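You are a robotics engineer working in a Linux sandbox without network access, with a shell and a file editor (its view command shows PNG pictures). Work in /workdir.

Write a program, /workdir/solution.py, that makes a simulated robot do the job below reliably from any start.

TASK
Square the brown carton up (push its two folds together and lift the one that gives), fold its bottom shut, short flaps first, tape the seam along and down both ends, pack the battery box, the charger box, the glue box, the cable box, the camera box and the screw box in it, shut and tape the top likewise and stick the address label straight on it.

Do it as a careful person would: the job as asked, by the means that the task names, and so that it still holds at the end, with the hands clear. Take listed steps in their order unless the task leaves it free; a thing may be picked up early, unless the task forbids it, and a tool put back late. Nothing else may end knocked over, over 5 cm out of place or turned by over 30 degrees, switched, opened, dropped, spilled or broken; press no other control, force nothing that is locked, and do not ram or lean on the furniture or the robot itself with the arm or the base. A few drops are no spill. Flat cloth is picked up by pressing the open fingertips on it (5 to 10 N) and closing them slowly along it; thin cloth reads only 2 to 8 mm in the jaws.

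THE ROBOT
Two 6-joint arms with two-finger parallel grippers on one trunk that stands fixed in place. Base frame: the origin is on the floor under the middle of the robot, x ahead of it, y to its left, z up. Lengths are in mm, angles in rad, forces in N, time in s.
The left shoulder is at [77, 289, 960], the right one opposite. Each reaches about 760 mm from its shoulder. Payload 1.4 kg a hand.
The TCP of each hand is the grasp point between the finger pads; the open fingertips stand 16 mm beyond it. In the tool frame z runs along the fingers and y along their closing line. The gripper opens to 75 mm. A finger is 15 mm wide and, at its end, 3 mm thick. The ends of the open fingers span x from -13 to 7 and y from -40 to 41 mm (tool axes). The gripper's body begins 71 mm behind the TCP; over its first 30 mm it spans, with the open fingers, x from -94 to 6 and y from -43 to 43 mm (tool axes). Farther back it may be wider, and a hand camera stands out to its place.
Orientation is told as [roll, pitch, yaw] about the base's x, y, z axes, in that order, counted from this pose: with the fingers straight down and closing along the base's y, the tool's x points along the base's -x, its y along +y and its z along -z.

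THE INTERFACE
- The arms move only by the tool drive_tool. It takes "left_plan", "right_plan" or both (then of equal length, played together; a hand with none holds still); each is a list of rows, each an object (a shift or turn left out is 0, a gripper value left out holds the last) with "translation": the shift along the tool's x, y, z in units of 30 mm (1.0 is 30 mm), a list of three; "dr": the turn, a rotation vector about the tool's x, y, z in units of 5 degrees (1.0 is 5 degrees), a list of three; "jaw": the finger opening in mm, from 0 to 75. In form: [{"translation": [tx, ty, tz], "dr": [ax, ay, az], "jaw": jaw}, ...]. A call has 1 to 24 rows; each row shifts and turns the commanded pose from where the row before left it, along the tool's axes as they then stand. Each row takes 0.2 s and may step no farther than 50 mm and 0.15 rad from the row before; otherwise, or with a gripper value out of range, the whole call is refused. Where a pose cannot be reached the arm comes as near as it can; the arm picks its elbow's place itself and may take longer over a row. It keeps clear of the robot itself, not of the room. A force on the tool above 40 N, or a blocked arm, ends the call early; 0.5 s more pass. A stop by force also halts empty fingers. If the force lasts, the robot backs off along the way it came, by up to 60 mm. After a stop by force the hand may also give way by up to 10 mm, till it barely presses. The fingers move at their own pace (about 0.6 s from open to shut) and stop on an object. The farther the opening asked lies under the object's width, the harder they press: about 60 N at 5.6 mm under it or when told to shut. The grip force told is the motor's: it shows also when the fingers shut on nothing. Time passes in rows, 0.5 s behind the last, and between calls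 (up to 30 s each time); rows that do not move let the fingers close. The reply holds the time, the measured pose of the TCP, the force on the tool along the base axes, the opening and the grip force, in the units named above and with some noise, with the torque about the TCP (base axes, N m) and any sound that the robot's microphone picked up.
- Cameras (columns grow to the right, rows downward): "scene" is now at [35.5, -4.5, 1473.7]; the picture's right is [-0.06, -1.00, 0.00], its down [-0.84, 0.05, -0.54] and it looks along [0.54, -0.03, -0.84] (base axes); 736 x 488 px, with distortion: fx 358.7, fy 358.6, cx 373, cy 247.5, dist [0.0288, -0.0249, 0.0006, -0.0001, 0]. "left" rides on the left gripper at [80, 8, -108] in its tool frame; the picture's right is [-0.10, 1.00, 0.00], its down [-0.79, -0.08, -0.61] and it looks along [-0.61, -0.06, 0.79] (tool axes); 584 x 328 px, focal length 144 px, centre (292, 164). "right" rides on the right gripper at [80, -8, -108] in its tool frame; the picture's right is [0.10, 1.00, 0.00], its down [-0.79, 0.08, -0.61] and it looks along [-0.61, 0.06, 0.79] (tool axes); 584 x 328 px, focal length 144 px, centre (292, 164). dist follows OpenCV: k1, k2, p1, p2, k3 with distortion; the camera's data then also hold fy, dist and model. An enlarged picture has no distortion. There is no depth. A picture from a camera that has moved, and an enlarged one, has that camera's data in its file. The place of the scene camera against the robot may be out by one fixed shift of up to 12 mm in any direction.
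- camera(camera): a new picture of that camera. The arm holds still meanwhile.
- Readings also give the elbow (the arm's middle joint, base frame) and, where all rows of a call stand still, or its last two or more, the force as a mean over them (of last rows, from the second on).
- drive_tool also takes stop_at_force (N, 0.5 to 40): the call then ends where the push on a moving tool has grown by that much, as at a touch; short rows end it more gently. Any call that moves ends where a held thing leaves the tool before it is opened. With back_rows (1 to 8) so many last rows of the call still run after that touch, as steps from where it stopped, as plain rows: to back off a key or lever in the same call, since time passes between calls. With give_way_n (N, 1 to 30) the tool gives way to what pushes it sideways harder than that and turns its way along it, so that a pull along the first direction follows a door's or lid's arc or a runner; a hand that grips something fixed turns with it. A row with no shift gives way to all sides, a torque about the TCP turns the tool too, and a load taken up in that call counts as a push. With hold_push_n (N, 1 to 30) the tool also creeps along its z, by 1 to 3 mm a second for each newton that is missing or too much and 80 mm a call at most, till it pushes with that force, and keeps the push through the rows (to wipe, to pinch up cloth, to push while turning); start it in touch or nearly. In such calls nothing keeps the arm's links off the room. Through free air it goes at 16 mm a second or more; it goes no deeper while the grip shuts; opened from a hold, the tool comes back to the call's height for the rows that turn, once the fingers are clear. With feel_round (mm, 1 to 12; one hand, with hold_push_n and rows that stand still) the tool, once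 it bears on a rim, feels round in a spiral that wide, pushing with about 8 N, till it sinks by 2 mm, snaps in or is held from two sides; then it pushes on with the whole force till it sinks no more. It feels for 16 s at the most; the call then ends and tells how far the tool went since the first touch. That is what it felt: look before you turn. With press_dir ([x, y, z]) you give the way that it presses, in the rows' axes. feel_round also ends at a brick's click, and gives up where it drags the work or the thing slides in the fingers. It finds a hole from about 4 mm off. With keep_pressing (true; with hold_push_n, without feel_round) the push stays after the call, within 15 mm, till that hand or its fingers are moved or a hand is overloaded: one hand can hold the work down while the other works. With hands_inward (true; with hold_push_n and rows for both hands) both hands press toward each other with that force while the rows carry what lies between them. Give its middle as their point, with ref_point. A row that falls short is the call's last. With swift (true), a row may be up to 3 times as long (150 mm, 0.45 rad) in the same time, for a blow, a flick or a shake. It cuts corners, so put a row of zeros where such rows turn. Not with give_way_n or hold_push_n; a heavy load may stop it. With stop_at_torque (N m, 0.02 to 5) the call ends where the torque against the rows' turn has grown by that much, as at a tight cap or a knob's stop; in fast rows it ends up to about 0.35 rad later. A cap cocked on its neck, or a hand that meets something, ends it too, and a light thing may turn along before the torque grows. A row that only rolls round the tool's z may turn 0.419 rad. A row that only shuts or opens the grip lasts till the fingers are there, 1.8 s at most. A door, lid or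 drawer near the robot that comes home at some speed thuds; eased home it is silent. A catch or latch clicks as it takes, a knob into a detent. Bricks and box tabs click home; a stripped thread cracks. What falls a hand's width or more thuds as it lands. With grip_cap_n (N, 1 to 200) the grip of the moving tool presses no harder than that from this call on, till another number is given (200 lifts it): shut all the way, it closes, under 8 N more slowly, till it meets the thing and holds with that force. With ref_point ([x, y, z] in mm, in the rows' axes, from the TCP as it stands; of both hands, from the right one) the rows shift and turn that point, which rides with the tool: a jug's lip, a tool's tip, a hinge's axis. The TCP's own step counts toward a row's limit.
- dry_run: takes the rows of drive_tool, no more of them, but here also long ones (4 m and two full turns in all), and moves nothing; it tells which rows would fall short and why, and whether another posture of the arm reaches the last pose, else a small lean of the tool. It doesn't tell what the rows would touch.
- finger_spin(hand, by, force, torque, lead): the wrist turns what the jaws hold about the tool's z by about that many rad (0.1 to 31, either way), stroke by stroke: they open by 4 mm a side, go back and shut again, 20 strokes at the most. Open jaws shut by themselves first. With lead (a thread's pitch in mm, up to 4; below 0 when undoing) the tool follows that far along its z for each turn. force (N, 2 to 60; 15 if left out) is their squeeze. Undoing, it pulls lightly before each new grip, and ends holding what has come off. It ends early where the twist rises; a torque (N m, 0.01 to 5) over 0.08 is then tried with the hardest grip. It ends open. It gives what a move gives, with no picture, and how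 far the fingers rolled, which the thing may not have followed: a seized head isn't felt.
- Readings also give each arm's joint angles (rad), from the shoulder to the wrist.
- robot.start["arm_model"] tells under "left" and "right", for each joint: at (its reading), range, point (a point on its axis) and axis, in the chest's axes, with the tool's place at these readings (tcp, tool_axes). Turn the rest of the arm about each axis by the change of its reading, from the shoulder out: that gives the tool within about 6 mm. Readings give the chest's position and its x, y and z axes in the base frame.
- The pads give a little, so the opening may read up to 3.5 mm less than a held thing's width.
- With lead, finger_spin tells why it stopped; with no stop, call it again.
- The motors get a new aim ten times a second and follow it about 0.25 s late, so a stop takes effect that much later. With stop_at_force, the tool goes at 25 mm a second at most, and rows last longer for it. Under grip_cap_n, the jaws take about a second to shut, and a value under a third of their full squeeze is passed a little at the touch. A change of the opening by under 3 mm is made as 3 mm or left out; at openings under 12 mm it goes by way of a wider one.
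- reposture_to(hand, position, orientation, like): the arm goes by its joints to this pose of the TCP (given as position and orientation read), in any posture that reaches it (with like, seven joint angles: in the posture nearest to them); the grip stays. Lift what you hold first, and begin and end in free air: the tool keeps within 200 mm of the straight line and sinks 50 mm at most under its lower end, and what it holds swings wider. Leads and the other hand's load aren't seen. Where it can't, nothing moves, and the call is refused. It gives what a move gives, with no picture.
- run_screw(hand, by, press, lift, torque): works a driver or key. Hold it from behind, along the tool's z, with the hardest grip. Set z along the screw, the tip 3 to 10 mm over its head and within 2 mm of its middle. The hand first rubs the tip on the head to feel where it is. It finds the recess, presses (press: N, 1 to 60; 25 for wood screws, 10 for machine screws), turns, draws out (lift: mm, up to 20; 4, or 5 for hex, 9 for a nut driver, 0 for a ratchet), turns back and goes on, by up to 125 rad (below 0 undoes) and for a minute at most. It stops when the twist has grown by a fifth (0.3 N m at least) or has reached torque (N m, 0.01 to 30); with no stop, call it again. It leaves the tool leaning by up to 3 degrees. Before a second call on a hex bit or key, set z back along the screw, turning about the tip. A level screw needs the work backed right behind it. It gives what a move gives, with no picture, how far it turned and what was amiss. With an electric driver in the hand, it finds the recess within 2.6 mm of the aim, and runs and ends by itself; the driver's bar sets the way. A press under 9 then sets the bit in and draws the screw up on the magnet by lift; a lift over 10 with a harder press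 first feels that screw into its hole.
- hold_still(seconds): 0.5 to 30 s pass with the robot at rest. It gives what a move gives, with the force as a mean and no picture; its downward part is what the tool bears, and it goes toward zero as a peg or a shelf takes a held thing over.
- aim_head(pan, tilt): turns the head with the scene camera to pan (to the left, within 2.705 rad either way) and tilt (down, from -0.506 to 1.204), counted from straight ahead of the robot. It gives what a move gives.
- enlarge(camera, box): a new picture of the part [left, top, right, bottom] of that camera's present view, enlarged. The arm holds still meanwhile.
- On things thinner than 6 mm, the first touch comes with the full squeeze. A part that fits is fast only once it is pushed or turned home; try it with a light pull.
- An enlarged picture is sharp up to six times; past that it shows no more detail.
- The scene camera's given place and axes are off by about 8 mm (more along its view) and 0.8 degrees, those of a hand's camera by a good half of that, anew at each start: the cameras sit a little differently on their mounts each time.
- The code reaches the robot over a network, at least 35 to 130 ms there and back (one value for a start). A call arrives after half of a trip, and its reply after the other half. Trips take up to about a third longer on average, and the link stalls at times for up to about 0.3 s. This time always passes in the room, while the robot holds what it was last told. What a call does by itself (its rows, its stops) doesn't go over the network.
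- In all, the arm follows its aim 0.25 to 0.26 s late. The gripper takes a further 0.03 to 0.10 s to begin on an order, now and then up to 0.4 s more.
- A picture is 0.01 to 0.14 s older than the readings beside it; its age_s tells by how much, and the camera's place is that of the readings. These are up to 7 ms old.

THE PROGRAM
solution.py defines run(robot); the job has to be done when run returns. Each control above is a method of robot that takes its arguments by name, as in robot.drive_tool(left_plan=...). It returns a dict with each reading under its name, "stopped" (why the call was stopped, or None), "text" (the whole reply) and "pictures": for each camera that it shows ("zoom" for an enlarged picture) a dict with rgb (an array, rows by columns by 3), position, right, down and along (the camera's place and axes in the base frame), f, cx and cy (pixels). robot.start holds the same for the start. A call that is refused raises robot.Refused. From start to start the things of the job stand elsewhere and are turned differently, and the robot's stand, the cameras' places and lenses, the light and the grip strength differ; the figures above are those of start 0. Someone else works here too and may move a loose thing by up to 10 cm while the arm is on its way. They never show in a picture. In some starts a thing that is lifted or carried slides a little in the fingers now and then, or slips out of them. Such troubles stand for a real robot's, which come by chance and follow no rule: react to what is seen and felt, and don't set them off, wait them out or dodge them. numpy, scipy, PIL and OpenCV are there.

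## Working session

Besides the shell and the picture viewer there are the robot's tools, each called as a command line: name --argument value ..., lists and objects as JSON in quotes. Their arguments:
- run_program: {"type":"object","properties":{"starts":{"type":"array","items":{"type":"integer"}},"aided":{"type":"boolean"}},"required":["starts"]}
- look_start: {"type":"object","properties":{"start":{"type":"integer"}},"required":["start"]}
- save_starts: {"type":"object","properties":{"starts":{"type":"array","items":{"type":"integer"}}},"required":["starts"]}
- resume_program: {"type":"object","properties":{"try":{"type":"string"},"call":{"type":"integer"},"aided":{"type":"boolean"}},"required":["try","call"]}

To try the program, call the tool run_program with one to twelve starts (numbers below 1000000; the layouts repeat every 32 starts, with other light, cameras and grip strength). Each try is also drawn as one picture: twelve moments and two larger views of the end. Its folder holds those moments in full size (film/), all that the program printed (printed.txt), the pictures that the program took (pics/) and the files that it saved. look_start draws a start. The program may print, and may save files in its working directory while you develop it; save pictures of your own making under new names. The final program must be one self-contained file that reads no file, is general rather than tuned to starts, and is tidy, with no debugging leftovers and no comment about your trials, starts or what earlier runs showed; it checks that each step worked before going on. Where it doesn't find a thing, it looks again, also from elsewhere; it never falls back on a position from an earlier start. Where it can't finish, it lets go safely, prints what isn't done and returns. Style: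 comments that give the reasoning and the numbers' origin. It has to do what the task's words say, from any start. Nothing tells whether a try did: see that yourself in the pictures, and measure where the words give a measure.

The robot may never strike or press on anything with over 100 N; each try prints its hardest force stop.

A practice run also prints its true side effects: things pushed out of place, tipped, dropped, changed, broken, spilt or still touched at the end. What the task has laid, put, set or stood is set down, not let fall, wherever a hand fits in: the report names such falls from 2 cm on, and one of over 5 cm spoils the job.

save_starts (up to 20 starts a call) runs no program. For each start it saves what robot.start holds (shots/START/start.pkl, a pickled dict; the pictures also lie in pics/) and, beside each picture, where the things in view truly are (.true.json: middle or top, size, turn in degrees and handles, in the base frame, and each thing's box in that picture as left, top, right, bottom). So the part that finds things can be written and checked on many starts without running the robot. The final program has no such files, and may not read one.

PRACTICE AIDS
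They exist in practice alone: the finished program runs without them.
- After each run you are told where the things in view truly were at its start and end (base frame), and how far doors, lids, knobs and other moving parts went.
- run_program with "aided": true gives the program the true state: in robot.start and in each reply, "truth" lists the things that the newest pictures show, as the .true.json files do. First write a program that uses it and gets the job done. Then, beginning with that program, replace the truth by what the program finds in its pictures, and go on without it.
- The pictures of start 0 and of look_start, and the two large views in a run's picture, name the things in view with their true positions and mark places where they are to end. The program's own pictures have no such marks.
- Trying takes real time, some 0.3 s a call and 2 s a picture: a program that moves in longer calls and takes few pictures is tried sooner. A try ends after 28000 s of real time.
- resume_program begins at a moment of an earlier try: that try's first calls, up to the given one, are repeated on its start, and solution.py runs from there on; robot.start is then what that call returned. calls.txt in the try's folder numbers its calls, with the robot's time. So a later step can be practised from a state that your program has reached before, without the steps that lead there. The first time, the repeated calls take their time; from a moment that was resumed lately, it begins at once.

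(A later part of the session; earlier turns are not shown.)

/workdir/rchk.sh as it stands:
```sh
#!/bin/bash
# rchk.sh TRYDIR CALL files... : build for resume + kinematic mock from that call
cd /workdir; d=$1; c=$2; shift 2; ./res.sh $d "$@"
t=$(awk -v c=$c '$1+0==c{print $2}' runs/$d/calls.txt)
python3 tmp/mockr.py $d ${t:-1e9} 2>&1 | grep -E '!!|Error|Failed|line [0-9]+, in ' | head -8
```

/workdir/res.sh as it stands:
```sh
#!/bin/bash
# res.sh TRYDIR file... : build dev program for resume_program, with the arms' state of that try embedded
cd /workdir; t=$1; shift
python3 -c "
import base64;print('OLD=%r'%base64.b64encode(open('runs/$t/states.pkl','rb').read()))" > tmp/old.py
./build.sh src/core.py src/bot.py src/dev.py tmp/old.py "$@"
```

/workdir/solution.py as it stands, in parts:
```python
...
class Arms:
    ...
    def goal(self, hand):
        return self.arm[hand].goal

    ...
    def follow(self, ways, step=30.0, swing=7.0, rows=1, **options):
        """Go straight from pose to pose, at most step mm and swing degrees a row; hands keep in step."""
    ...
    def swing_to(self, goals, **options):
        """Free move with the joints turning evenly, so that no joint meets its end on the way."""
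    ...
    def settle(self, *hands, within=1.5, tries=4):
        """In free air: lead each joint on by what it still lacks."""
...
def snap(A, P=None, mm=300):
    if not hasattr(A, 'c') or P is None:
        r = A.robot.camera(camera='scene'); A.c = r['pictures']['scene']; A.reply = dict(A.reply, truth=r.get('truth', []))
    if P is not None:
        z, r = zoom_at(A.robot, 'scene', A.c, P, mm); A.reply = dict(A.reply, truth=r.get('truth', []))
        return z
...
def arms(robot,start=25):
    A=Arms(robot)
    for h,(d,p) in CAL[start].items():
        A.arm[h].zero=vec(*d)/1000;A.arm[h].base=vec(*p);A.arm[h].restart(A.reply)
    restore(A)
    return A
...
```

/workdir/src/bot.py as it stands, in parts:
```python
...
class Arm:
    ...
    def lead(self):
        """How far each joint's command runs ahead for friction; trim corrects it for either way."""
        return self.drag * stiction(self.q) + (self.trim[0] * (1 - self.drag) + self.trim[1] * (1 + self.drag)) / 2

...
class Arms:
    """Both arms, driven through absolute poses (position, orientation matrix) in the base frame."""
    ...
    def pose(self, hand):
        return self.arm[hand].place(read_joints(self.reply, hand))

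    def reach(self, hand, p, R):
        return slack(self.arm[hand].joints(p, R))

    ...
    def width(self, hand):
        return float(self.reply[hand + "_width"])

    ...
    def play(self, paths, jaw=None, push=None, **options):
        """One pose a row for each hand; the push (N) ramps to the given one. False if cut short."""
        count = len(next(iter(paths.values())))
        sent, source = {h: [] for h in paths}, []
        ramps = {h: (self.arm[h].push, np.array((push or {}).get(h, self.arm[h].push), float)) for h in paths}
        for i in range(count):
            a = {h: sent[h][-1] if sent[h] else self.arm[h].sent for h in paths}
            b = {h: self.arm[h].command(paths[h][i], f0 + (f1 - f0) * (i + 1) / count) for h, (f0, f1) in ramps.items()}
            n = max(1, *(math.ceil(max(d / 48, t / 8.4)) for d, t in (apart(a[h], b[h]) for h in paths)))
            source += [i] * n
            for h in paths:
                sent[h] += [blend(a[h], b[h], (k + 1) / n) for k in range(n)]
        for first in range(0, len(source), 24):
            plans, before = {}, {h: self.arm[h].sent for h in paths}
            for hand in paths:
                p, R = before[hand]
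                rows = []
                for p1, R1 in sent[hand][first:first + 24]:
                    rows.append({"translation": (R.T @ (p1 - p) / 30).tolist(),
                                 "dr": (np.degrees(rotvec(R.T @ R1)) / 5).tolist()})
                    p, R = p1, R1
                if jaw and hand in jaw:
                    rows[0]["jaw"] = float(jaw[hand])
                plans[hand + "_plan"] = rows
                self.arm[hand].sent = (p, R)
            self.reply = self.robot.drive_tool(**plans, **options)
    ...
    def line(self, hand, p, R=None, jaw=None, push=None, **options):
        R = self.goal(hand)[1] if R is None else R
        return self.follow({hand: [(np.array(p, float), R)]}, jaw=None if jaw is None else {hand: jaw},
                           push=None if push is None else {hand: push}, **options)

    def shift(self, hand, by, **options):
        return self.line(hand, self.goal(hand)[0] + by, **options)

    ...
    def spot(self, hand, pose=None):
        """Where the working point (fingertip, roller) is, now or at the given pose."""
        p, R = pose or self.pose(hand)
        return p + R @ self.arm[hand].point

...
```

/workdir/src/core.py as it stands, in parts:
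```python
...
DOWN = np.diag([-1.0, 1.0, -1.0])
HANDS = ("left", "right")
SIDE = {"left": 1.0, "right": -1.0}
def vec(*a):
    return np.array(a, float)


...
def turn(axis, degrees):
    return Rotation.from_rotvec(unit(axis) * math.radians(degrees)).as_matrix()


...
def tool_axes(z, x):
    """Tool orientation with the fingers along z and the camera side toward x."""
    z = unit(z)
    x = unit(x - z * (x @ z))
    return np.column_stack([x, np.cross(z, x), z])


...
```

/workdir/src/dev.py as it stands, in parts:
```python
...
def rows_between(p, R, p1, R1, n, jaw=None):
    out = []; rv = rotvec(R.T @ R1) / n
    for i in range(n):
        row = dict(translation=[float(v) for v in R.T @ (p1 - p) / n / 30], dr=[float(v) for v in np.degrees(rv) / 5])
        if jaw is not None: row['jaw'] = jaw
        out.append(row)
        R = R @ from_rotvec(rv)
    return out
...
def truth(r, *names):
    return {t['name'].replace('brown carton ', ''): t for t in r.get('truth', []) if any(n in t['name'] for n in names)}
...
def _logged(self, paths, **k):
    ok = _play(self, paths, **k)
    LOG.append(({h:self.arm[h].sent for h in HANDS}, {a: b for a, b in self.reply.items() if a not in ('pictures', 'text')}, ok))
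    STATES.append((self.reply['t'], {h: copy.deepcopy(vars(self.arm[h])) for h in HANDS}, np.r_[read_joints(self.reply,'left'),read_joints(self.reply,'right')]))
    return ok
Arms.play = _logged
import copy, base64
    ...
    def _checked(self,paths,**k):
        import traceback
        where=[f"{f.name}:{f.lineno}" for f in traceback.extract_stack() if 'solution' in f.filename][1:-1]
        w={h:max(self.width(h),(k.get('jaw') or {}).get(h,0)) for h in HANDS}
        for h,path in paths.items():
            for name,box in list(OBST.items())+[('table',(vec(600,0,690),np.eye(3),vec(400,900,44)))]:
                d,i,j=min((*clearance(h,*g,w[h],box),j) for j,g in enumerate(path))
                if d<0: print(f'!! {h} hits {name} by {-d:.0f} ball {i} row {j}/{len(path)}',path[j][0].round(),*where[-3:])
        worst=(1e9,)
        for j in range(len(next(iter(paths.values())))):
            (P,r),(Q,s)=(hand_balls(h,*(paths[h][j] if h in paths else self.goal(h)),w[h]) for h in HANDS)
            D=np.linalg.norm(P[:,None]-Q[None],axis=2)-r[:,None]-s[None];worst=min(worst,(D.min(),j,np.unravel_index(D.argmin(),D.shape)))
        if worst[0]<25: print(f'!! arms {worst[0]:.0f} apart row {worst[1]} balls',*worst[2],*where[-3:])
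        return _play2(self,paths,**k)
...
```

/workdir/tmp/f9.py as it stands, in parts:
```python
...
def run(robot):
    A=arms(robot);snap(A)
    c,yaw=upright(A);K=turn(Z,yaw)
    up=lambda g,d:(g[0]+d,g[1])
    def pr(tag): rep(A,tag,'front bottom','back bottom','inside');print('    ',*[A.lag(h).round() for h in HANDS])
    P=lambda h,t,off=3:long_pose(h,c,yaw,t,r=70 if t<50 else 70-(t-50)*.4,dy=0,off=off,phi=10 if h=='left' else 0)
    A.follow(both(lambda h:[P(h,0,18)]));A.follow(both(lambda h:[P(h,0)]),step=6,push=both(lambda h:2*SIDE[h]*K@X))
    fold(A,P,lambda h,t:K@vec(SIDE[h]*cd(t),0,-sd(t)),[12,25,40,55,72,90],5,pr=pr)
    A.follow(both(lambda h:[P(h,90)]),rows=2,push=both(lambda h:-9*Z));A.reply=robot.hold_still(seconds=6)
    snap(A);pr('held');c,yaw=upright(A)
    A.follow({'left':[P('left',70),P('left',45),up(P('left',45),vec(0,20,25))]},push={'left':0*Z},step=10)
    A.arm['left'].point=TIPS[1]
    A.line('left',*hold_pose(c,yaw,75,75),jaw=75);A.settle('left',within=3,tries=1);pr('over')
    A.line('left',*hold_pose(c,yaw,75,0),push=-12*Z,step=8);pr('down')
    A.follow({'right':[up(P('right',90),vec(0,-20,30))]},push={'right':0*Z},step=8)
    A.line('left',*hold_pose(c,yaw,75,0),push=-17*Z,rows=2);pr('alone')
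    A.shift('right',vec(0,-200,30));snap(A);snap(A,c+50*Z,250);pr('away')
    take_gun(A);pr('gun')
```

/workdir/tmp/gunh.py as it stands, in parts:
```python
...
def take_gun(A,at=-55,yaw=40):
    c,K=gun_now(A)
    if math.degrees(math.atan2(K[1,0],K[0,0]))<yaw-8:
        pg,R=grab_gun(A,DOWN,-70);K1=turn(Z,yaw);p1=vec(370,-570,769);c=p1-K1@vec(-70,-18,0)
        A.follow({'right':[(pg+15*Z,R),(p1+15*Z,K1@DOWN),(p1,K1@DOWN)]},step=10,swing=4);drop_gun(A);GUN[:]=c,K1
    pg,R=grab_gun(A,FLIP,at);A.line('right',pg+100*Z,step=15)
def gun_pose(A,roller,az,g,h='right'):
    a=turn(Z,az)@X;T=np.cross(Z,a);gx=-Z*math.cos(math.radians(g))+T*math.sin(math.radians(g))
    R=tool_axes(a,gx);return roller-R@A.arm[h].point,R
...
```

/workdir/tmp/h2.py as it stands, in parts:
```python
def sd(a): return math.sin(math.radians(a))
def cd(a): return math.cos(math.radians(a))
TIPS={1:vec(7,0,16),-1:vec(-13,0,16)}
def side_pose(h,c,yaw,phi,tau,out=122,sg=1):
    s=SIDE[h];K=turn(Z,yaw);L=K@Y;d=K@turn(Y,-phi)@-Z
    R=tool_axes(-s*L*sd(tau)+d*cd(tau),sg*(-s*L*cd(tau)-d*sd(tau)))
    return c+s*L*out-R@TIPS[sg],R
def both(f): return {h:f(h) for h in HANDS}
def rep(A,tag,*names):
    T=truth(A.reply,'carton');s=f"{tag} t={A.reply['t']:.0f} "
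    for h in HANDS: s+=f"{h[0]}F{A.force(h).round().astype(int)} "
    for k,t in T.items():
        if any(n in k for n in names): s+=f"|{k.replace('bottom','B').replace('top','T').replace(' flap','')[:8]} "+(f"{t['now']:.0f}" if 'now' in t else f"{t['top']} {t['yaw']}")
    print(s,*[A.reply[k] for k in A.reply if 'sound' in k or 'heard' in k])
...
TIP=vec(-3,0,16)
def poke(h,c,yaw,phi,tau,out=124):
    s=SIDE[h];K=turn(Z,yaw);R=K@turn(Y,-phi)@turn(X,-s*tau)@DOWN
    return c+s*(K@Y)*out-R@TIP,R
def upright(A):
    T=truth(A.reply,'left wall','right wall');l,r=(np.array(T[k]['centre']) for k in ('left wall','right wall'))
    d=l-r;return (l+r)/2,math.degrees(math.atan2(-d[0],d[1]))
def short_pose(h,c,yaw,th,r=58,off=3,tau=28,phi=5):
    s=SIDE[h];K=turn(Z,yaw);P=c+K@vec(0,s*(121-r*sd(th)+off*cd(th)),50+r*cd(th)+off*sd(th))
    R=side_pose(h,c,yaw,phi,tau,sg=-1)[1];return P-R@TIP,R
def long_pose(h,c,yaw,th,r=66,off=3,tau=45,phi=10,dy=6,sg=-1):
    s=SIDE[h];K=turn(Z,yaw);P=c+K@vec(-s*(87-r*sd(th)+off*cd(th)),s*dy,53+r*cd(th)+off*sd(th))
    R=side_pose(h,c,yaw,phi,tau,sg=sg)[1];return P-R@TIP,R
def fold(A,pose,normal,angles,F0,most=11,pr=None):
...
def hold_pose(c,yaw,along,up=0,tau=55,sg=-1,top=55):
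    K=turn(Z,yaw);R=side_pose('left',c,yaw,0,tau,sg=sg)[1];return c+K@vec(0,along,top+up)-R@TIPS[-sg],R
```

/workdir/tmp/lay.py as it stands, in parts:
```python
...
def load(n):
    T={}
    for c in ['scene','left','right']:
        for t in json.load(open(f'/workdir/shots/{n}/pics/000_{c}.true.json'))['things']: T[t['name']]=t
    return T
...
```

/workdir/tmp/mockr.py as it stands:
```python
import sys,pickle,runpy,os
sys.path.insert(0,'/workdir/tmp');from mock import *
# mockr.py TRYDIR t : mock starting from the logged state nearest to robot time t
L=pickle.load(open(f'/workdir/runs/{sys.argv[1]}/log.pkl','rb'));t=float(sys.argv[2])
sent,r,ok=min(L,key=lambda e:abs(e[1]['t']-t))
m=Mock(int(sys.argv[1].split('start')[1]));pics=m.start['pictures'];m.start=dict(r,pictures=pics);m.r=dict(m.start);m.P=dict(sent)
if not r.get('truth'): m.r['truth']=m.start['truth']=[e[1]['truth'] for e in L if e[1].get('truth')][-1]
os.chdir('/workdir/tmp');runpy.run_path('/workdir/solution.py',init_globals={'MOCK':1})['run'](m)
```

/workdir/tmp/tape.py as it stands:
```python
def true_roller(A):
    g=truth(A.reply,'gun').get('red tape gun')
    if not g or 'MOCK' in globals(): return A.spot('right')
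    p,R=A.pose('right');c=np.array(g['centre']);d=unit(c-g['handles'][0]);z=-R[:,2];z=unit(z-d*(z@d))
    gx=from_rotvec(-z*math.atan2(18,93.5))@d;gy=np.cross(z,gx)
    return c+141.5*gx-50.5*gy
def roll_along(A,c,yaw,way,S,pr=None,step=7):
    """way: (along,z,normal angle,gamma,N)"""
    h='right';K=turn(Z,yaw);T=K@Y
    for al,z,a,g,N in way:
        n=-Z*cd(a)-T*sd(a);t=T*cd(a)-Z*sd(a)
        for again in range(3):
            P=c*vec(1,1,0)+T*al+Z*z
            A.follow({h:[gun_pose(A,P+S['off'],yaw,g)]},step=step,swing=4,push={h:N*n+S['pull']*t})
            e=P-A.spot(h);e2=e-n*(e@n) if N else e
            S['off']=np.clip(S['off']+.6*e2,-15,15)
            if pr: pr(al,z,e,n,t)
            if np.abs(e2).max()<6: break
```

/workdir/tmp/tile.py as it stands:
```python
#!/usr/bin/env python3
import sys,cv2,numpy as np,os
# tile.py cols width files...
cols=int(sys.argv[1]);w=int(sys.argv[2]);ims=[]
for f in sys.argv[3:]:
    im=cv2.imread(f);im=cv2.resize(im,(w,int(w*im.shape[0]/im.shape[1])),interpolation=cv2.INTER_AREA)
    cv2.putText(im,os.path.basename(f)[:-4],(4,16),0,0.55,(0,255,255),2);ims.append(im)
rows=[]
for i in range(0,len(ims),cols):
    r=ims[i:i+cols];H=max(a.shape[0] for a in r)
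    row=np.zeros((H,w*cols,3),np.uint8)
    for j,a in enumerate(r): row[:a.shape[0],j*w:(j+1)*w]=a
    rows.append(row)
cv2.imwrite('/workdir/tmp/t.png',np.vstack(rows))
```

```bash
cd /workdir
cat > tmp/k2.py <<'E'
import itertools
exec(open('src/core.py').read()+open('src/bot.py').read()+open('src/dev.py').read()+open('tmp/h2.py').read()+open('tmp/gunh.py').read())
def gap(a,b): return (np.linalg.norm(a[0][:,None]-b[0][None],axis=2)-a[1][:,None]-b[1][None]).min()
def longp(h,c,yaw,th,R,s,dy=0,r=70,off=3):
    K=turn(Z,yaw);r=r if th<50 else r-(th-50)*.4
    return c+K@vec(s*(87-r*sd(th)+off*cd(th)),dy,53+r*cd(th)+off*sd(th))-R@TIP,R
for cx,cy,yaw in ((400,-30,0),(400,-30,25),(400,-30,45),(420,-10,45),(420,-50,45),(440,-30,45)):
  for cz in (876,794):
    c=vec(cx,cy,cz);s=f'{cx},{cy},{yaw},{cz}: short '
    for h in HANDS:
        s+=str(max((round(min(reach(h,*short_pose(h,c,yaw,t,r=68,phi=phi)) for t in (0,45,90,125,155)),2),phi) for phi in (-10,0,10,20)))
    s+=' long '
    for h in HANDS:
        sd_=SIDE[h]*(1 if yaw>10 else -1)
        s+=str(max((round(min(reach(h,*longp(h,c,yaw,t,side_pose(h,c,yaw,phi,tau,sg=-1)[1],sd_)) for t in (0,45,90)),2),phi,tau) for phi in (-20,-10,0,10,20) for tau in (35,45,55)))
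    s+=' poke '
    for h in HANDS:
        ok=[phi for phi in range(-60,140,5) if max(reach(h,*poke(h,c,yaw,phi,tau)) for tau in (36,44))>.12];s+=f'{ok[:1]+ok[-1:]}'
    print(s)
for cx,cy,yaw in ((400,-30,0),(400,-30,25),(400,-30,45),(450,-30,0),(450,-30,25),(450,-30,45),(500,-30,0),(500,-30,25),(500,-30,45)):
    c=vec(cx,cy,860);s=f'{cx},{cy},{yaw} poke '
    for h in HANDS:
        ok=[phi for phi in range(-60,140,5) if max(reach(h,*poke(h,c,yaw,phi,tau)) for tau in (36,44))>.12];s+=f'{ok[:1]+ok[-1:]}'
    print(s)
E
python3 tmp/k2.py; cat tmp/f5.py tmp/f7.py
```

```text
400,-30,0,876: short (0.73, 20)(0.67, 20) long (1.01, 20, 45)(0.86, 20, 45) poke [-30, 75][-25, 75]
400,-30,0,794: short (0.84, 20)(0.77, 10) long (1.08, 10, 35)(0.99, 20, 35) poke [-35, 60][-30, 60]
400,-30,25,876: short (0.78, 20)(0.27, 20) long (1.1, 20, 45)(0.59, 20, 35) poke [-60, 75][5, 85]
400,-30,25,794: short (0.88, 0)(0.28, 10) long (1.15, 20, 35)(0.59, 20, 35) poke [-60, 60][-5, 80]
400,-30,45,876: short (0.64, 20)(-0.14, 20) long (1.13, 20, 45)(0.0, 10, 35) poke [-60, 80][30, 90]
400,-30,45,794: short (0.87, 20)(-0.09, 10) long (1.14, 20, 35)(0.08, 0, 35) poke [-60, 80][20, 85]
420,-10,45,876: short (0.68, 20)(-0.23, 20) long (1.13, 20, 45)(0.03, 20, 35) poke [-60, 85][30, 90]
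420,-10,45,794: short (0.89, -10)(-0.1, 20) long (1.15, 20, 35)(0.07, 10, 35) poke [-60, 80][25, 85]
420,-50,45,876: short (0.64, 20)(-0.23, 20) long (1.1, 20, 45)(-0.07, 10, 35) poke [-60, 85][35, 80]
420,-50,45,794: short (0.96, 20)(-0.15, 10) long (1.16, -10, 45)(-0.0, 0, 35) poke [-60, 85][25, 80]
440,-30,45,876: short (0.67, 20)(-1.01, 20) long (1.13, -10, 55)(-0.07, 20, 35) poke [-60, 85][35, 90]
440,-30,45,794: short (0.98, 20)(-0.16, 20) long (1.17, 0, 45)(-0.02, 10, 35) poke [-60, 80][30, 90]
400,-30,0 poke [-30, 70][-25, 70]
400,-30,25 poke [-60, 75][5, 85]
400,-30,45 poke [-60, 80][25, 90]
450,-30,0 poke [-20, 75][-15, 75]
450,-30,25 poke [-60, 75][15, 85]
450,-30,45 poke [-60, 85][40, 90]
500,-30,0 poke [-10, 80][-5, 80]
500,-30,25 poke [-60, 75][25, 90]
500,-30,45 poke [-60, 85][55, 90]
@logged
def run(robot):
    A=arms(robot);snap(A)
    c0=vec(510.5,-75,829);L=turn(Z,4)@Y
    def pr(tag):
        T=truth(A.reply,'left wall','right wall','left bottom','right bottom')
        print(tag,*[np.r_[A.spot(h).round(),A.force(h).round()].astype(int) for h in HANDS],*[np.array(T[k]['centre'],int) for k in ('left wall','right wall','right bottom flap') if k in T],[t['now'] for k,t in T.items() if 'wall' in k][:1])
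    A.follow(both(lambda h:[side_pose(h,c0+30*Z,4,68,52,145)]),jaw=both(lambda h:0))
    for h in HANDS: A.arm[h].point=TIP
    A.swing_to(both(lambda h:poke(h,c0+30*Z,4,70,42,150)))
    P=lambda c,p=70,o=125:both(lambda h:[poke(h,c,4,p,42,o)])
    A.follow(P(c0,70,140));A.settle(*HANDS,within=2,tries=2);A.follow(P(c0),step=5)
    A.follow(P(c0,70,123),rows=4,push=both(lambda h:-SIDE[h]*10*L));pr('sq')
    A.follow(P(c0+30*Z,70,123),step=8);pr('up')
    for a in (4,8,15,30,45,60,75,90):
        c=vec(510-110*a/90,-75+30*a/90,TABLE+30+87*cd(a)+137*sd(a));A.follow(P(c,70-a,123),swing=3,step=10);pr(a)
        if abs(A.force('left')[1])<4: return
    A.follow(P(vec(400,-45,876),-20,123),step=5);pr('down')
    A.follow(P(vec(400,-45,876),-20,123),push=both(lambda h:0*Z),rows=4);A.follow(P(vec(400,-45,876),-20,150),step=6);rep(A,'free','left wall','flap')
@logged
def run(robot):
    A=arms(robot);snap(A)
    c,yaw=upright(A);K=turn(Z,yaw)
    def go(ths,F=3,r=68):
        t=ths[-1]
        A.follow(both(lambda h:[short_pose(h,c,yaw,t,r=r if t<100 else r-(t-100)*.3,tau=28 if t<100 else 28-(t-100)*.3) for t in ths]),step=8,push=both(lambda h:F*K@vec(0,-SIDE[h]*cd(t),-sd(t))))
    def pr(tag): rep(A,tag,'left wall','left bottom','right bottom','inside');print('    ',*[A.lag(h).round() for h in HANDS])
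    go([0],2)
    for t in (20,40,60,90,120,140,155): go([t-10,t]);pr(t)
    go([130,100,70,50],0);pr('back')
    go([70,100,130,155]);A.reply=robot.hold_still(seconds=4);pr('held')
    go([130,100,70,50],0);pr('back');A.reply=robot.hold_still(seconds=20);pr('later')
```

```bash
cd /workdir
cat > tmp/k3.py <<'E'
def carry(A,way,phi,F=10,tau=42,step=10):
    """way: (centre,yaw,roll)"""
    P=lambda w,o=123:both(lambda h:poke(h,w[0],w[1],phi-w[2],tau,o));L=lambda w:turn(Z,w[1])@Y
    one=lambda g:both(lambda h:[g[h]])
    for h in HANDS: A.arm[h].point=TIP
    w=way[0];A.swing_to(P((w[0]+30*Z,*w[1:]),155),jaw=both(lambda h:0))
    A.follow(one(P(w,140)));A.settle(*HANDS,within=2,tries=2);A.follow(one(P(w,125)),step=5)
    A.follow(one(P(w)),rows=4,push=both(lambda h:-SIDE[h]*F*L(w)))
    for w in way[1:]: A.follow(one(P(w)),step=step,swing=3,push=both(lambda h:-SIDE[h]*F*L(w)))
    A.follow(one(P(w)),rows=4,push=both(lambda h:0*Z));A.follow(one(P(w,150)),step=6)
@logged
def run(robot):
    A=arms(robot);snap(A)
    c,yaw=upright(A);K=turn(Z,yaw)
    up=lambda g,d:(g[0]+d,g[1])
    def pr(tag): rep(A,tag,'front bottom','back bottom','inside')
    P=lambda h,t,off=3:long_pose(h,c,yaw,t,r=70 if t<50 else 70-(t-50)*.4,dy=0,off=off,phi=10 if h=='left' else 0)
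    A.follow(both(lambda h:[up(A.goal(h),vec(0,SIDE[h]*30,40))]))
    A.follow(both(lambda h:[up(P(h,0,25),50*Z),P(h,0,18)]));A.follow(both(lambda h:[P(h,0)]),step=6,push=both(lambda h:2*SIDE[h]*K@X))
    fold(A,P,lambda h,t:K@vec(SIDE[h]*cd(t),0,-sd(t)),[12,25,40,55,72,90],5)
    A.follow(both(lambda h:[P(h,90)]),rows=2,push=both(lambda h:-9*Z));A.reply=robot.hold_still(seconds=6)
    A.follow(both(lambda h:[P(h,70),P(h,45),up(P(h,45),vec(0,SIDE[h]*20,25)),up(P(h,45),vec(0,SIDE[h]*170,25))]),push=both(lambda h:0*Z),step=12)
    snap(A);pr('creased');c,yaw=upright(A);c1=vec(405,-80,876)
    carry(A,[(c,yaw,0)]+[(c+(c1-c)*t+6*Z,yaw+(45-yaw)*t,0) for t in (0,.25,.5,.75,1)]+[(c1,45,0)],55)
    A.follow(both(lambda h:[up(A.goal(h),vec(0,SIDE[h]*30,120))]));snap(A);pr('turned')
    take_gun(A);pr('gun')
E
sed -n 125,128p runs/039_start25/calls.txt; sed -n 128,133p runs/040_start25/calls.txt; tail -22 runs/040_start25/solution.py | head -14;  ./rchk.sh 040_start25 131 tmp/h2.py tmp/gunh.py tmp/k3.py
```

```text
125 197.1 s hold_still
126 200.9 s drive_tool
127 221.5 s hold_still
128 221.6 s camera
129 222.8 s drive_tool
130 225.0 s drive_tool
131 225.7 s drive_tool
132 226.9 s drive_tool
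133 228.4 s drive_tool
    s=SIDE[h];K=turn(Z,yaw);P=c+K@vec(0,s*(121-r*sd(th)+off*cd(th)),50+r*cd(th)+off*sd(th))
    R=side_pose(h,c,yaw,phi,tau,sg=-1)[1];return P-R@TIP,R
def long_pose(h,c,yaw,th,r=66,off=3,tau=45,phi=10,dy=6,sg=-1):
    s=SIDE[h];K=turn(Z,yaw);P=c+K@vec(-s*(87-r*sd(th)+off*cd(th)),s*dy,53+r*cd(th)+off*sd(th))
    R=side_pose(h,c,yaw,phi,tau,sg=sg)[1];return P-R@TIP,R
@logged
def run(robot):
    A=arms(robot);snap(A)
    c,yaw=upright(A);K=turn(Z,yaw)
    up=lambda g,d:(g[0]+d,g[1])
    A.follow(both(lambda h:[up(A.goal(h),vec(0,30*SIDE[h],60))]))
    OBST['near']=(c+K@vec(-87,0,0),K,vec(2,120,137));OBST['far']=(c+K@vec(87,0,0),K,vec(2,120,137))
    A.follow(both(lambda h:[up(long_pose(h,c,yaw,0,off=25),vec(0,50*SIDE[h],45)),long_pose(h,c,yaw,0,off=22)]));OBST.clear()
    def go(ths,F=4):
!!! call 3 right row 1 unreachable [ 505. -104. 1065.] [ 0.21  0.87  0.94 -2.05 -0.72  1.91]
!!! call 29 right row 4 unreachable [ 558. -224.  955.] [-0.12  1.12  1.06 -2.06 -0.4   1.68]
```

```bash
cd /workdir; python3 - <<'E'
s=open('/workdir/tmp/k3.py').read()
s=s.replace("    A.follow(both(lambda h:[up(A.goal(h),vec(0,SIDE[h]*30,40))]))\n","").replace("[up(P(h,0,25),50*Z),P(h,0,18)]","[P(h,0,18)]")
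s=s.replace("A.follow(both(lambda h:[up(A.goal(h),vec(0,SIDE[h]*30,120))]));snap(A)","A.follow({'left':[up(A.goal('left'),vec(0,40,100))],'right':[up(A.goal('right'),vec(-60,-110,30))]});snap(A)")
open('/workdir/tmp/k3.py','w').write(s)
E
./rchk.sh 040_start25 131 tmp/h2.py tmp/gunh.py tmp/k3.py
```

```text
(no output)
```

resume_program --try "040_start25" --call 131 --aided true

```text
start 25: the program ran to its end; ended at 302 s after 55 calls; force stops 0; side effects: order gun is still touched; picture: runs/050_start25/film.png
truly, at the start (base frame, mm): battery box middle [387.0, 116.0, 749.0], turned -144.0 degrees; brown carton inside top [445.0, -105.0, 828.0], turned -90.0 degrees; charger box middle [601.0, 267.0, 757.0], turned 140.0 degrees; glue box middle [444.0, 211.0, 753.0], turned -178.0 degrees; cable box middle [515.0, 85.0, 752.0], turned -2.0 degrees; camera box middle [432.0, 336.0, 751.0], turned -15.0 degrees; screw box middle [550.0, 158.0, 750.0], turned -67.0 degrees; address label middle [665.0, 150.0, 815.0], turned -90.0 degrees; brown carton left bottom flap middle [400.0, -70.0, 749.0], turned to 0.0 degrees (shut 90.0, open 0.0); brown carton front bottom flap middle [396.0, -105.0, 742.0], turned to 0.0 degrees (shut 90.0, open 0.0); brown carton left wall middle [490.0, -70.0, 749.0], turned to 2.0 degrees (shut 90.0, open 0.0); brown carton back bottom flap middle [396.0, -275.0, 752.0], turned to 0.0 degrees (shut 90.0, open 0.0); brown carton back wall middle [490.0, -275.0, 752.0], turned to 178.0 degrees (shut 90.0, open 0.0); brown carton left top flap middle [580.0, -70.0, 749.0], turned to 0.0 degrees (shut 90.0, open 0.0); brown carton front top flap middle [584.0, -105.0, 742.0], turned to 0.0 degrees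 (shut 90.0, open 0.0); brown carton back top flap middle [584.0, -275.0, 752.0], turned to 0.0 degrees (shut 90.0, open 0.0)
truly, at the end (base frame, mm): brown carton middle [353.0, -138.0, 876.0], turned -48.0 degrees; brown carton inside top [417.0, -80.0, 921.0], turned -48.0 degrees; charger box middle [601.0, 267.0, 757.0], turned 140.0 degrees; glue box middle [444.0, 211.0, 753.0], turned -178.0 degrees; cable box middle [515.0, 95.0, 752.0], turned 4.0 degrees; camera box middle [432.0, 336.0, 751.0], turned -15.0 degrees; screw box middle [550.0, 158.0, 750.0], turned -67.0 degrees; address label middle [665.0, 150.0, 815.0], turned -90.0 degrees; red tape gun middle [414.0, -513.0, 843.0], turned 46.0 degrees; brown carton left bottom flap middle [363.0, -19.0, 921.0], turned to 92.9 degrees (shut 90.0, open 0.0); brown carton left wall middle [333.0, 12.0, 876.0], turned to 92.0 degrees (shut 90.0, open 0.0); brown carton back bottom flap middle [452.0, -41.0, 953.0], turned to 52.7 degrees (shut 90.0, open 0.0); brown carton front bottom flap middle [378.0, -115.0, 953.0], turned to 52.7 degrees (shut 90.0, open 0.0); brown carton left top flap middle [334.0, 12.0, 787.0], turned to 0.8 degrees (shut 90.0, open 0.0); brown carton back wall middle [477.0, -18.0, 876.0], turned to 88.0 degrees (shut 90.0, open 0.0); brown carton right bottom flap middle [467.0, -137.0, 922.0], turned to 92.3 degrees (shut 90.0, open 0.0)
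truly, parts that move: brown carton left bottom flap turns from 90 (shut) to 0 (open) degrees: 0 at the start, 0 to 93.3 on the way, 92.9 at the end; brown carton front bottom flap turns from 90 (shut) to 0 (open) degrees: 0 at the start, 0 to 90.3 on the way, 52.7 at the end; brown carton left wall turns from 90 (shut) to 0 (open) degrees: 2 at the start, 2 to 92.1 on the way, 92 at the end; brown carton back bottom flap turns from 90 (shut) to 0 (open) degrees: 0 at the start, 0 to 90.4 on the way, 52.7 at the end; brown carton back wall turns from 90 (shut) to 0 (open) degrees: 178 at the start, 87.9 to 178 on the way, 88 at the end; brown carton left top flap turns from 90 (shut) to 0 (open) degrees: 0 at the start, 0 to 0.8 on the way, 0.8 at the end; brown carton front top flap turns from 90 (shut) to 0 (open) degrees: 0 at the start, -0.7 to 1.5 on the way, 1.5 at the end; brown carton back top flap turns from 90 (shut) to 0 (open) degrees: 0 at the start, 0 to 0 on the way, 0 at the end
restored 225.7 225.7
creased t=248 lF[-1  1  1] rF[0 0 1] |inside [396.0, -80.0, 921.0] -94.0|front B 53|back B 53
   cut short: {'left': "row 3 (row 3: the arm would meet the robot's body; short by 8.0 mm and 0.035 rad)"}
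   cut short: {'left': "row 1 (row 1: the arm would meet the robot's body; short by 25.0 mm and 0.105 rad)"}
turned t=268 lF[0 0 0] rF[0 0 0] |inside [417.0, -80.0, 921.0] -48.0|back B 53|front B 53
gun t=302 lF[0 0 0] rF[-1 -1  0] |inside [417.0, -80.0, 921.0] -48.0|back B 53|front B 53
```

```bash
cd /workdir; tail -1 runs/050_start25/calls.txt; cat > tmp/k4.py <<'E'
def hold2(c,yaw,top,up=0,al=30,tau=52,la=80):
    K=turn(Z,yaw);d=turn(Z,la)@X;R=tool_axes(-d*sd(tau)-Z*cd(tau),-d)@turn(Z,90)
    return c*vec(1,1,0)+K@vec(66,al,top+up)-R@TIP,R
@logged
def run(robot):
    A=arms(robot);snap(A);h='right'
    c,yaw=vec(417,-80,876),42;K=turn(Z,yaw);T=K@Y;top=930
    W=lambda along,z,dx=0:c*vec(1,1,0)+K@vec(dx,along,z)
    loc=lambda P:(K.T@(P-c*vec(1,1,0))).round().astype(int)
    G=lambda along,z,g:gun_pose(A,W(along,z),yaw,g)
    if 'MOCK' not in globals():
        p,R=A.arm['left'].sent
        for x in (40,80,120,140,160,180):
            R1=turn(Z,-70)@DOWN;t=robot.dry_run(left_plan=rows_between(p,R,vec(x,0,1000),R1,1)+rows_between(vec(x,0,1000),R1,vec(x,0,760),R1,12))['text'];print(x,t[:110])
    A.arm['left'].point=TIPS[1]
    A.swing_to({'left':hold_pose(c,yaw,75,75)},jaw={'left':75});A.settle('left',within=2,tries=2)
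    A.line('left',*hold_pose(c,yaw,75,42),step=10)
    A.line('left',*hold_pose(c,yaw,75,0),push=-17*Z,step=6);rep(A,'held','bottom','inside');print(loc(A.spot('left')))
    A.swing_to({h:G(-200,930,25)})
    A.follow({h:[G(-160,875,25)]});A.settle(h);snap(A);assert A.width(h)>15
    p,R=A.pose(h);A.arm[h].point=R.T@(true_roller(A)-p);print(A.arm[h].point)
    A.follow({h:[G(-150,875,25)]});A.settle(h)
    S=dict(pull=0,off=np.zeros(3))
    def pr(al,z,e,n,t): print(round(al),round(z),loc(A.spot(h)),loc(true_roller(A)),truth(A.reply,'inside').get('inside',{}).get('top'),*[A.reply[k] for k in A.reply if 'sound' in k or 'heard' in k])
    roll_along(A,c,yaw,[(-132,875,-90,25,5),(-132,918,-90,25,4),(-134,950,-90,25,0),(-112,950,0,22,0),(-108,942,0,20,5),(-30,942,0,20,6)],S,pr)
    A.shift('left',40*Z,push=0*Z,step=10);A.arm['left'].point=TIP
    A.swing_to({'left':hold2(c,yaw,top,40)},jaw={'left':0});A.line('left',*hold2(c,yaw,top),push=-15*Z,step=6);print('hold2',loc(A.spot('left')))
    roll_along(A,c,yaw,[(40,942,0,0,6),(110,942,0,-30,5),(138,940,30,-50,1.5),(138,918,90,-58,1),(133,915,90,-58,5),(133,870,90,-58,5)],S,pr)
    for g in (-45,-35,-25,-15):
        b=-11*vec(sd(g),-cd(g))-27*vec(cd(g),sd(g))
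        roll_along(A,c,yaw,[(122-b[0],890-b[1],90,g,5)],S,pr)
        if 'snap' in A.reply.get('text',''): break
    print('g',g);snap(A);snap(A,W(100,910),150)
    roll_along(A,c,yaw,[(170,875,90,g,0),(175,980,90,-25,0)],S,pr,step=12)
    A.shift('left',vec(0,30,40),push=0*Z);A.swing_to({'left':(vec(300,450,1000),turn(Z,30)@DOWN)})
    A.follow({h:[gun_pose(A,W(-200,1000),yaw,0)]});snap(A);snap(A,W(40,900),200)
    rep(A,'','inside','bottom')
E
./rchk.sh 050_start25 186 tmp/h2.py tmp/gunh.py tmp/tape.py tmp/k4.py
```

```text
186 302.2 s drive_tool
```

resume_program --try "050_start25" --call 186 --aided true

```text
start 25: the program ran to its end; ended at 406 s after 83 calls; force stops 0; side effects: order gun is still touched; picture: runs/051_start25/film.png
truly, at the start (base frame, mm): battery box middle [387.0, 116.0, 749.0], turned -144.0 degrees; brown carton inside top [445.0, -105.0, 828.0], turned -90.0 degrees; charger box middle [601.0, 267.0, 757.0], turned 140.0 degrees; glue box middle [444.0, 211.0, 753.0], turned -178.0 degrees; cable box middle [515.0, 85.0, 752.0], turned -2.0 degrees; camera box middle [432.0, 336.0, 751.0], turned -15.0 degrees; screw box middle [550.0, 158.0, 750.0], turned -67.0 degrees; address label middle [665.0, 150.0, 815.0], turned -90.0 degrees; brown carton left bottom flap middle [400.0, -70.0, 749.0], turned to 0.0 degrees (shut 90.0, open 0.0); brown carton front bottom flap middle [396.0, -105.0, 742.0], turned to 0.0 degrees (shut 90.0, open 0.0); brown carton left wall middle [490.0, -70.0, 749.0], turned to 2.0 degrees (shut 90.0, open 0.0); brown carton back bottom flap middle [396.0, -275.0, 752.0], turned to 0.0 degrees (shut 90.0, open 0.0); brown carton back wall middle [490.0, -275.0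, 752.0], turned to 178.0 degrees (shut 90.0, open 0.0); brown carton left top flap middle [580.0, -70.0, 749.0], turned to 0.0 degrees (shut 90.0, open 0.0); brown carton front top flap middle [584.0, -105.0, 742.0], turned to 0.0 degrees (shut 90.0, open 0.0); brown carton back top flap middle [584.0, -275.0, 752.0], turned to 0.0 degrees (shut 90.0, open 0.0)
truly, at the end (base frame, mm): brown carton middle [318.0, 167.0, 876.0], turned -52.0 degrees; battery box middle [320.0, 355.0, 749.0], turned -142.0 degrees; charger box middle [610.0, 281.0, 757.0], turned 138.0 degrees; address label middle [665.0, 150.0, 815.0], turned -90.0 degrees; red tape gun middle [579.0, -274.0, 1113.0], turned -131.0 degrees; brown carton left wall middle [312.0, 314.0, 876.0], turned to 87.7 degrees (shut 90.0, open 0.0); brown carton left bottom flap middle [338.0, 279.0, 921.0], turned to 92.7 degrees (shut 90.0, open 0.0); brown carton back bottom flap middle [431.0, 248.0, 953.0], turned to 52.7 degrees (shut 90.0, open 0.0); brown carton left top flap middle [313.0, 313.0, 786.0], turned to 1.2 degrees (shut 90.0, open 0.0); brown carton front bottom flap middle [343.0, 187.0, 956.0], turned to 47.1 degrees (shut 90.0, open 0.0); brown carton back wall middle [458.0, 270.0, 876.0], turned to 92.3 degrees (shut 90.0, open 0.0); brown carton right bottom flap middle [438.0, 158.0, 922.0], turned to 91.6 degrees (shut 90.0, open 0.0); brown carton front top flap middle [318.0, 167.0, 783.0], turned to 0.5 degrees (shut 90.0, open 0.0); brown carton right wall middle [464.0, 123.0, 876.0], turned to 87.7 degrees (shut 90.0, open 0.0); brown carton right top flap middle [464.0, 122.0, 786.0], turned to -1.5 degrees (shut 90.0, open 0.0); leaflet middle [874.0, -210.0, 873.0],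 turned -90.0 degrees
truly, parts that move: brown carton left bottom flap turns from 90 (shut) to 0 (open) degrees: 0 at the start, 0 to 93.3 on the way, 92.7 at the end; brown carton front bottom flap turns from 90 (shut) to 0 (open) degrees: 0 at the start, 0 to 90.3 on the way, 47.1 at the end; brown carton left wall turns from 90 (shut) to 0 (open) degrees: 2 at the start, 2 to 92.1 on the way, 87.7 at the end; brown carton back bottom flap turns from 90 (shut) to 0 (open) degrees: 0 at the start, 0 to 90.6 on the way, 52.7 at the end; brown carton back wall turns from 90 (shut) to 0 (open) degrees: 178 at the start, 87.9 to 178 on the way, 92.3 at the end; brown carton left top flap turns from 90 (shut) to 0 (open) degrees: 0 at the start, 0 to 1.2 on the way, 1.2 at the end; brown carton front top flap turns from 90 (shut) to 0 (open) degrees: 0 at the start, -1.4 to 0.5 on the way, 0.5 at the end; brown carton back top flap turns from 90 (shut) to 0 (open) degrees: 0 at the start, 0 to 0 on the way, 0 at the end
.0, 921.0]
-112 950 [   0 -113  943] [   0 -112  942] [397.0, -58.0, 921.0]
-108 942 [  -6 -112  912] [  -8 -112  912] [397.0, -58.0, 921.0]
-108 942 [  -2 -109  912] [  -6 -110  911] [397.0, -58.0, 921.0]
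-30 942 [ -8 -52 901] [-10 -55 900] [361.0, -18.0, 921.0] rip
-30 942 [ -7 -43 899] [-11 -45 898] [356.0, -11.0, 921.0]
-30 942 [ -8 -43 900] [-13 -46 898] [356.0, -11.0, 921.0]
hold2 [ 45  54 916]
40 942 [-39   3 886] [-47  -4 883] [413.0, 56.0, 919.0]
40 942 [-36   3 883] [-43  -5 883] [413.0, 56.0, 919.0]
40 942 [-35   3 884] [-44  -4 882] [413.0, 57.0, 919.0]
110 942 [-25 107 901] [-34 104 901] [416.0, 68.0, 919.0]
110 942 [-17 105 900] [-33 105 901] [416.0, 68.0, 919.0]
110 942 [-13 105 900] [-35 105 902] [416.0, 68.0, 919.0]
   cut short: {'right': 'row 10 (row 10: the arm would meet the other arm; short by 6.0 mm and 0.017 rad)'}
138 940 [ -8 104 906] [-31 104 905] [416.0, 68.0, 919.0]
138 940 [-12  99 910] [-33  98 911] [416.0, 68.0, 919.0]
138 940 [-11 101 908] [-33 101 908] [416.0, 68.0, 919.0]
138 918 [ -5 111 898] [-28 109 899] [416.0, 68.0, 919.0]
138 918 [ -5 109 901] [-29 108 901] [416.0, 68.0, 919.0]
138 918 [ -5 110 903] [-28 109 902] [416.0, 68.0, 919.0]
133 915 [ -7  96 910] [-28  98 912] [416.0, 68.0, 919.0]
133 870 [-13  90 871] [-35  93 872] [416.0, 68.0, 919.0]
133 870 [-13  90 871] [-35  92 874] [416.0, 68.0, 919.0]
133 870 [-12  91 871] [-35  92 874] [416.0, 68.0, 919.0]
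133 863 [-17  85 859] [-38  86 860] [416.0, 68.0, 919.0]
133 863 [-17  84 859] [-41  86 861] [416.0, 68.0, 919.0]
133 863 [-17  84 859] [-39  85 861] [416.0, 68.0, 919.0]
138 866 [-15  88 857] [-43  93 858] [416.0, 68.0, 919.0]
138 866 [-16  88 857] [-43  93 858] [416.0, 68.0, 919.0]
138 866 [-15  89 857] [-41  91 859] [416.0, 68.0, 919.0]
142 869 [-11  94 856] [-44  99 859] [416.0, 68.0, 919.0]
142 869 [-11  94 856] [-44  98 859] [416.0, 68.0, 919.0]
142 869 [-12  93 855] [-44  98 859] [416.0, 68.0, 919.0]
145 872 [ -5  99 857] [-45 105 863] [416.0, 68.0, 919.0]
145 872 [ -5  99 858] [-45 105 863] [416.0, 68.0, 919.0]
145 872 [ -5  99 857] [-44 104 863] [416.0, 68.0, 919.0]
g -15
170 875 [ 14 169 866] [-26 169 869] [416.0, 68.0, 919.0]
170 875 [  8 171 866] [-33 171 867] [416.0, 68.0, 919.0]
170 875 [  3 172 867] [-37 169 868] [416.0, 68.0, 919.0]
175 980 [-51 111 929] [-93 115 937] [419.0, 71.0, 919.0]
175 980 [-50 112 931] [-91 116 939] None
175 980 [-50 112 931] [-91 116 939] None
 t=406 lF[  1   0 -21] rF[-4 -2  6] |left B 93|back B 53|front B 47|right B 92
```

```bash
cd /workdir; head -22 runs/051_start25/printed.txt | cut -c1-170; ls runs/051_start25/pics; python3 tmp/tile.py 2 700 $(ls runs/051_start25/pics/*scene.png | head -2)
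```

```text
restored 302.2 302.2
40 left hand would fall short: row 8, 9, 10, 11, 12, 13 (row 8: the arm would meet the robot's body; short by 14.
80 left hand would fall short: row 8, 9, 10, 11, 12, 13 (row 8: the arm would meet the robot's body; short by 14.
120 left hand would fall short: row 8, 9, 10, 11, 12, 13 (row 8: the arm would meet the robot's body; short by 16.
140 left hand would fall short: row 8, 9, 10, 11, 12, 13 (row 8: the arm would meet the robot's body; short by 16.
160 left hand would fall short: row 8, 9, 10, 11, 12, 13 (row 8: the arm would meet the robot's body; short by 16.
180 left hand would fall short: row 10, 11, 12, 13 (row 10: the arm would meet the robot's body; short by 5.0 mm a
   cut short: stopped in row 7 (left hand): the arm was blocked (hand on something outside); the commanded pose is now the measured one
held t=311 lF[0 0 0] rF[-1  0  2] |inside [417.0, -80.0, 921.0] -48.0|left B 93|back B 72|front B 71|right B 92
[ -6  64 943]
[193.39  21.83   4.61]
-132 875 [ -11 -108  854] [ -13 -112  853] [398.0, -60.0, 921.0]
-132 875 [  -5 -107  867] [  -8 -111  865] [398.0, -59.0, 921.0]
-132 875 [  -2 -107  871] [  -5 -110  870] [397.0, -59.0, 921.0]
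-132 918 [   2 -108  915] [  -1 -109  913] [397.0, -58.0, 921.0]
-134 950 [   7 -133  944] [   7 -131  943] [397.0, -58.0, 921.0]
-112 950 [   5 -112  944] [   1 -114  942] [397.0, -58.0, 921.0]
-112 950 [   1 -113  943] [  -1 -111  942] [397.0, -58.0, 921.0]
-112 950 [   0 -113  943] [   0 -112  942] [397.0, -58.0, 921.0]
-108 942 [  -6 -112  912] [  -8 -112  912] [397.0, -58.0, 921.0]
-108 942 [  -2 -109  912] [  -6 -110  911] [397.0, -58.0, 921.0]
-30 942 [ -8 -52 901] [-10 -55 900] [361.0, -18.0, 921.0] rip
233_scene.json
233_scene.png
253_scene.json
253_scene.png
307_scene.json
307_scene.png
308_zoom.json
308_zoom.png
318_scene.json
318_scene.png
319_zoom.json
319_zoom.png
```

View /workdir/tmp/t.png

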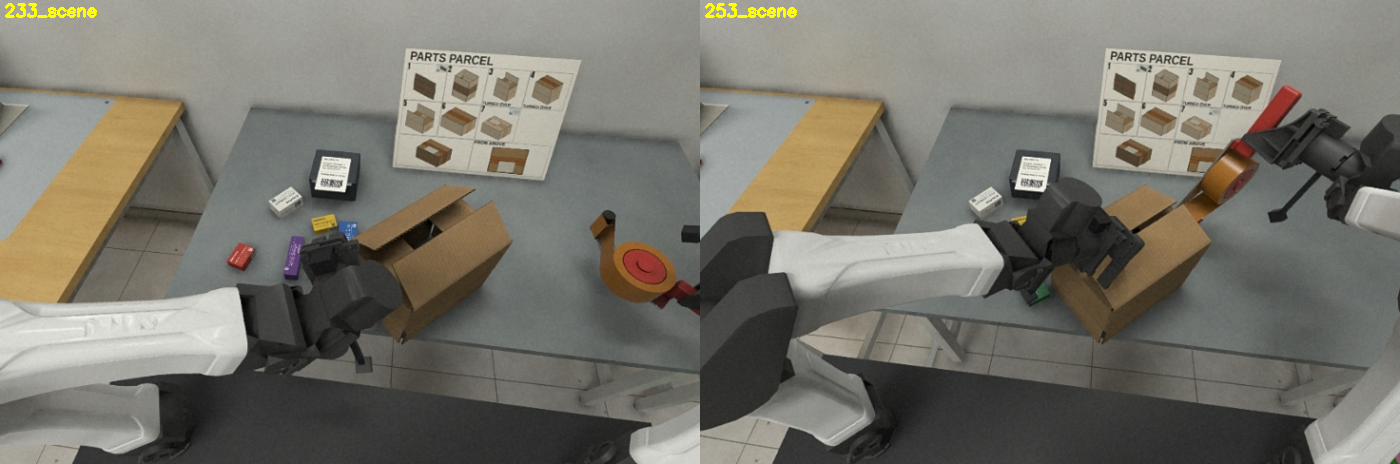

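```bash
cd /workdir
python3 - <<'E'
s=open('/workdir/src/bot.py').read()
s=s.replace("""        for first in range(0, len(source), 24):
""","""        cuts = [0]
        for i in range(len(source)):
            grown = max(np.linalg.norm(lead[h][source[i] + 1] - lead[h][source[cuts[-1]]]) for h in paths)
            if i - cuts[-1] == 24 or grown > 50 and source[i] > source[cuts[-1]]:
                cuts.append(i)
        for first, end in zip(cuts, cuts[1:] + [len(source)]):
""").replace("sent[hand][first:first + 24]","sent[hand][first:end]")
s=s.replace("""        for i in range(count):
            a =""","""        lead = {h: [self.arm[h].sent[0] - self.goal(h)[0]] for h in paths}
        for i in range(count):
            a =""").replace("""            for h in paths:
                sent[h] += [blend""","""            for h in paths:
                lead[h].append(b[h][0] - paths[h][i][0])
                sent[h] += [blend""")
open('/workdir/src/bot.py','w').write(s)
s=open('/workdir/src/dev.py').read()
s=s.replace("""    return ok
Arms.play = _logged""","""    assert ok or SOFT
    return ok
SOFT=[]
Arms.play = _logged""").replace("[('table',(vec(600,0,690),np.eye(3),vec(400,900,44)))]","[('table',(vec(600,0,690),np.eye(3),vec(400,900,44))),('plate',(vec(0,0,430),np.eye(3),vec(160,500,440)))]")
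open('/workdir/src/dev.py','w').write(s)
s=open('/workdir/tmp/k4.py').read()
s=s[:s.index("    if 'MOCK' not in")]+s[s.index("    A.arm['left'].point=TIPS[1]"):]
s=s.replace("""    A.line('left',*hold_pose(c,yaw,75,42),step=10)
    A.line('left',*hold_pose(c,yaw,75,0),push=-17*Z,step=6);rep(A,'held','bottom','inside');print(loc(A.spot('left')))
""","""    A.line('left',*hold_pose(c,yaw,75,44),step=10,jaw=68)
    for up,w,F in ((32,58,5),(18,48,10),(0,42,14),(0,42,17)):
        A.line('left',*hold_pose(c,yaw,75,up),push=-F*Z,step=6,jaw=w,rows=2);rep(A,'held','front bottom','back bottom');print(loc(A.spot('left')))
""").replace("    def pr(al,z,e,n,t): print(","    def pr(al,z,e,n,t):\n        assert np.abs(e).max()<28,e\n        if al>100: print(")
open('/workdir/tmp/k4.py','w').write(s)
E
./rchk.sh 050_start25 186 tmp/h2.py tmp/gunh.py tmp/tape.py tmp/k4.py; python3 - <<'E'
import json,glob
import numpy as np
for s in range(32):
    T={}
    for f in glob.glob(f'/workdir/shots/{s}/pics/*.true.json'):
        d=json.load(open(f)); d=d if isinstance(d,list) else d.get('things',d)
        for t in d: T[t['name']]=t
    print(s,[(k[:7],t.get('centre'),t.get('size'),t['yaw']) for k,t in T.items() if 'leaflet' in k or 'feeder' in k],end=';')
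E
```

```text
  File "/workdir/tmp/mockr.py", line 8, in <module>
  File "/workdir/solution.py", line 418, in run
  File "/workdir/solution.py", line 600, in run
  File "/workdir/solution.py", line 575, in roll_along
  File "/workdir/solution.py", line 598, in pr
AssertionError: [ 38.17 -29.37 -22.37]
0 [('label f', [700.0, 68.0, 777.0], [120.0, 118.0, 75.0], -78.0)];1 [];2 [];3 [];4 [];5 [];6 [('label f', [641.0, 200.0, 777.0], [120.0, 118.0, 75.0], -90.0)];7 [];8 [];9 [];10 [];11 [];12 [];13 [];14 [('label f', [591.0, 50.0, 777.0], [120.0, 118.0, 75.0], -90.0)];15 [];16 [];17 [('label f', [723.0, 156.0, 777.0], [120.0, 118.0, 75.0], -111.0)];18 [];19 [('label f', [659.0, 230.0, 777.0], [120.0, 118.0, 75.0], -80.0)];20 [];21 [('label f', [604.0, 51.0, 777.0], [120.0, 118.0, 75.0], -88.0)];22 [];23 [];24 [];25 [];26 [];27 [];28 [('label f', [641.0, 150.0, 777.0], [120.0, 118.0, 75.0], -90.0)];29 [];30 [];31 [('label f', [641.0, 100.0, 777.0], [120.0, 118.0, 75.0], -90.0)];
```

```bash
cd /workdir; sed -i "s/assert np.abs(e).max()<28,e/assert np.abs(e).max()<28 or 'MOCK' in globals(),e/" tmp/k4.py; ./rchk.sh 050_start25 186 tmp/h2.py tmp/gunh.py tmp/tape.py tmp/k4.py
```

```text
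(no output)
```

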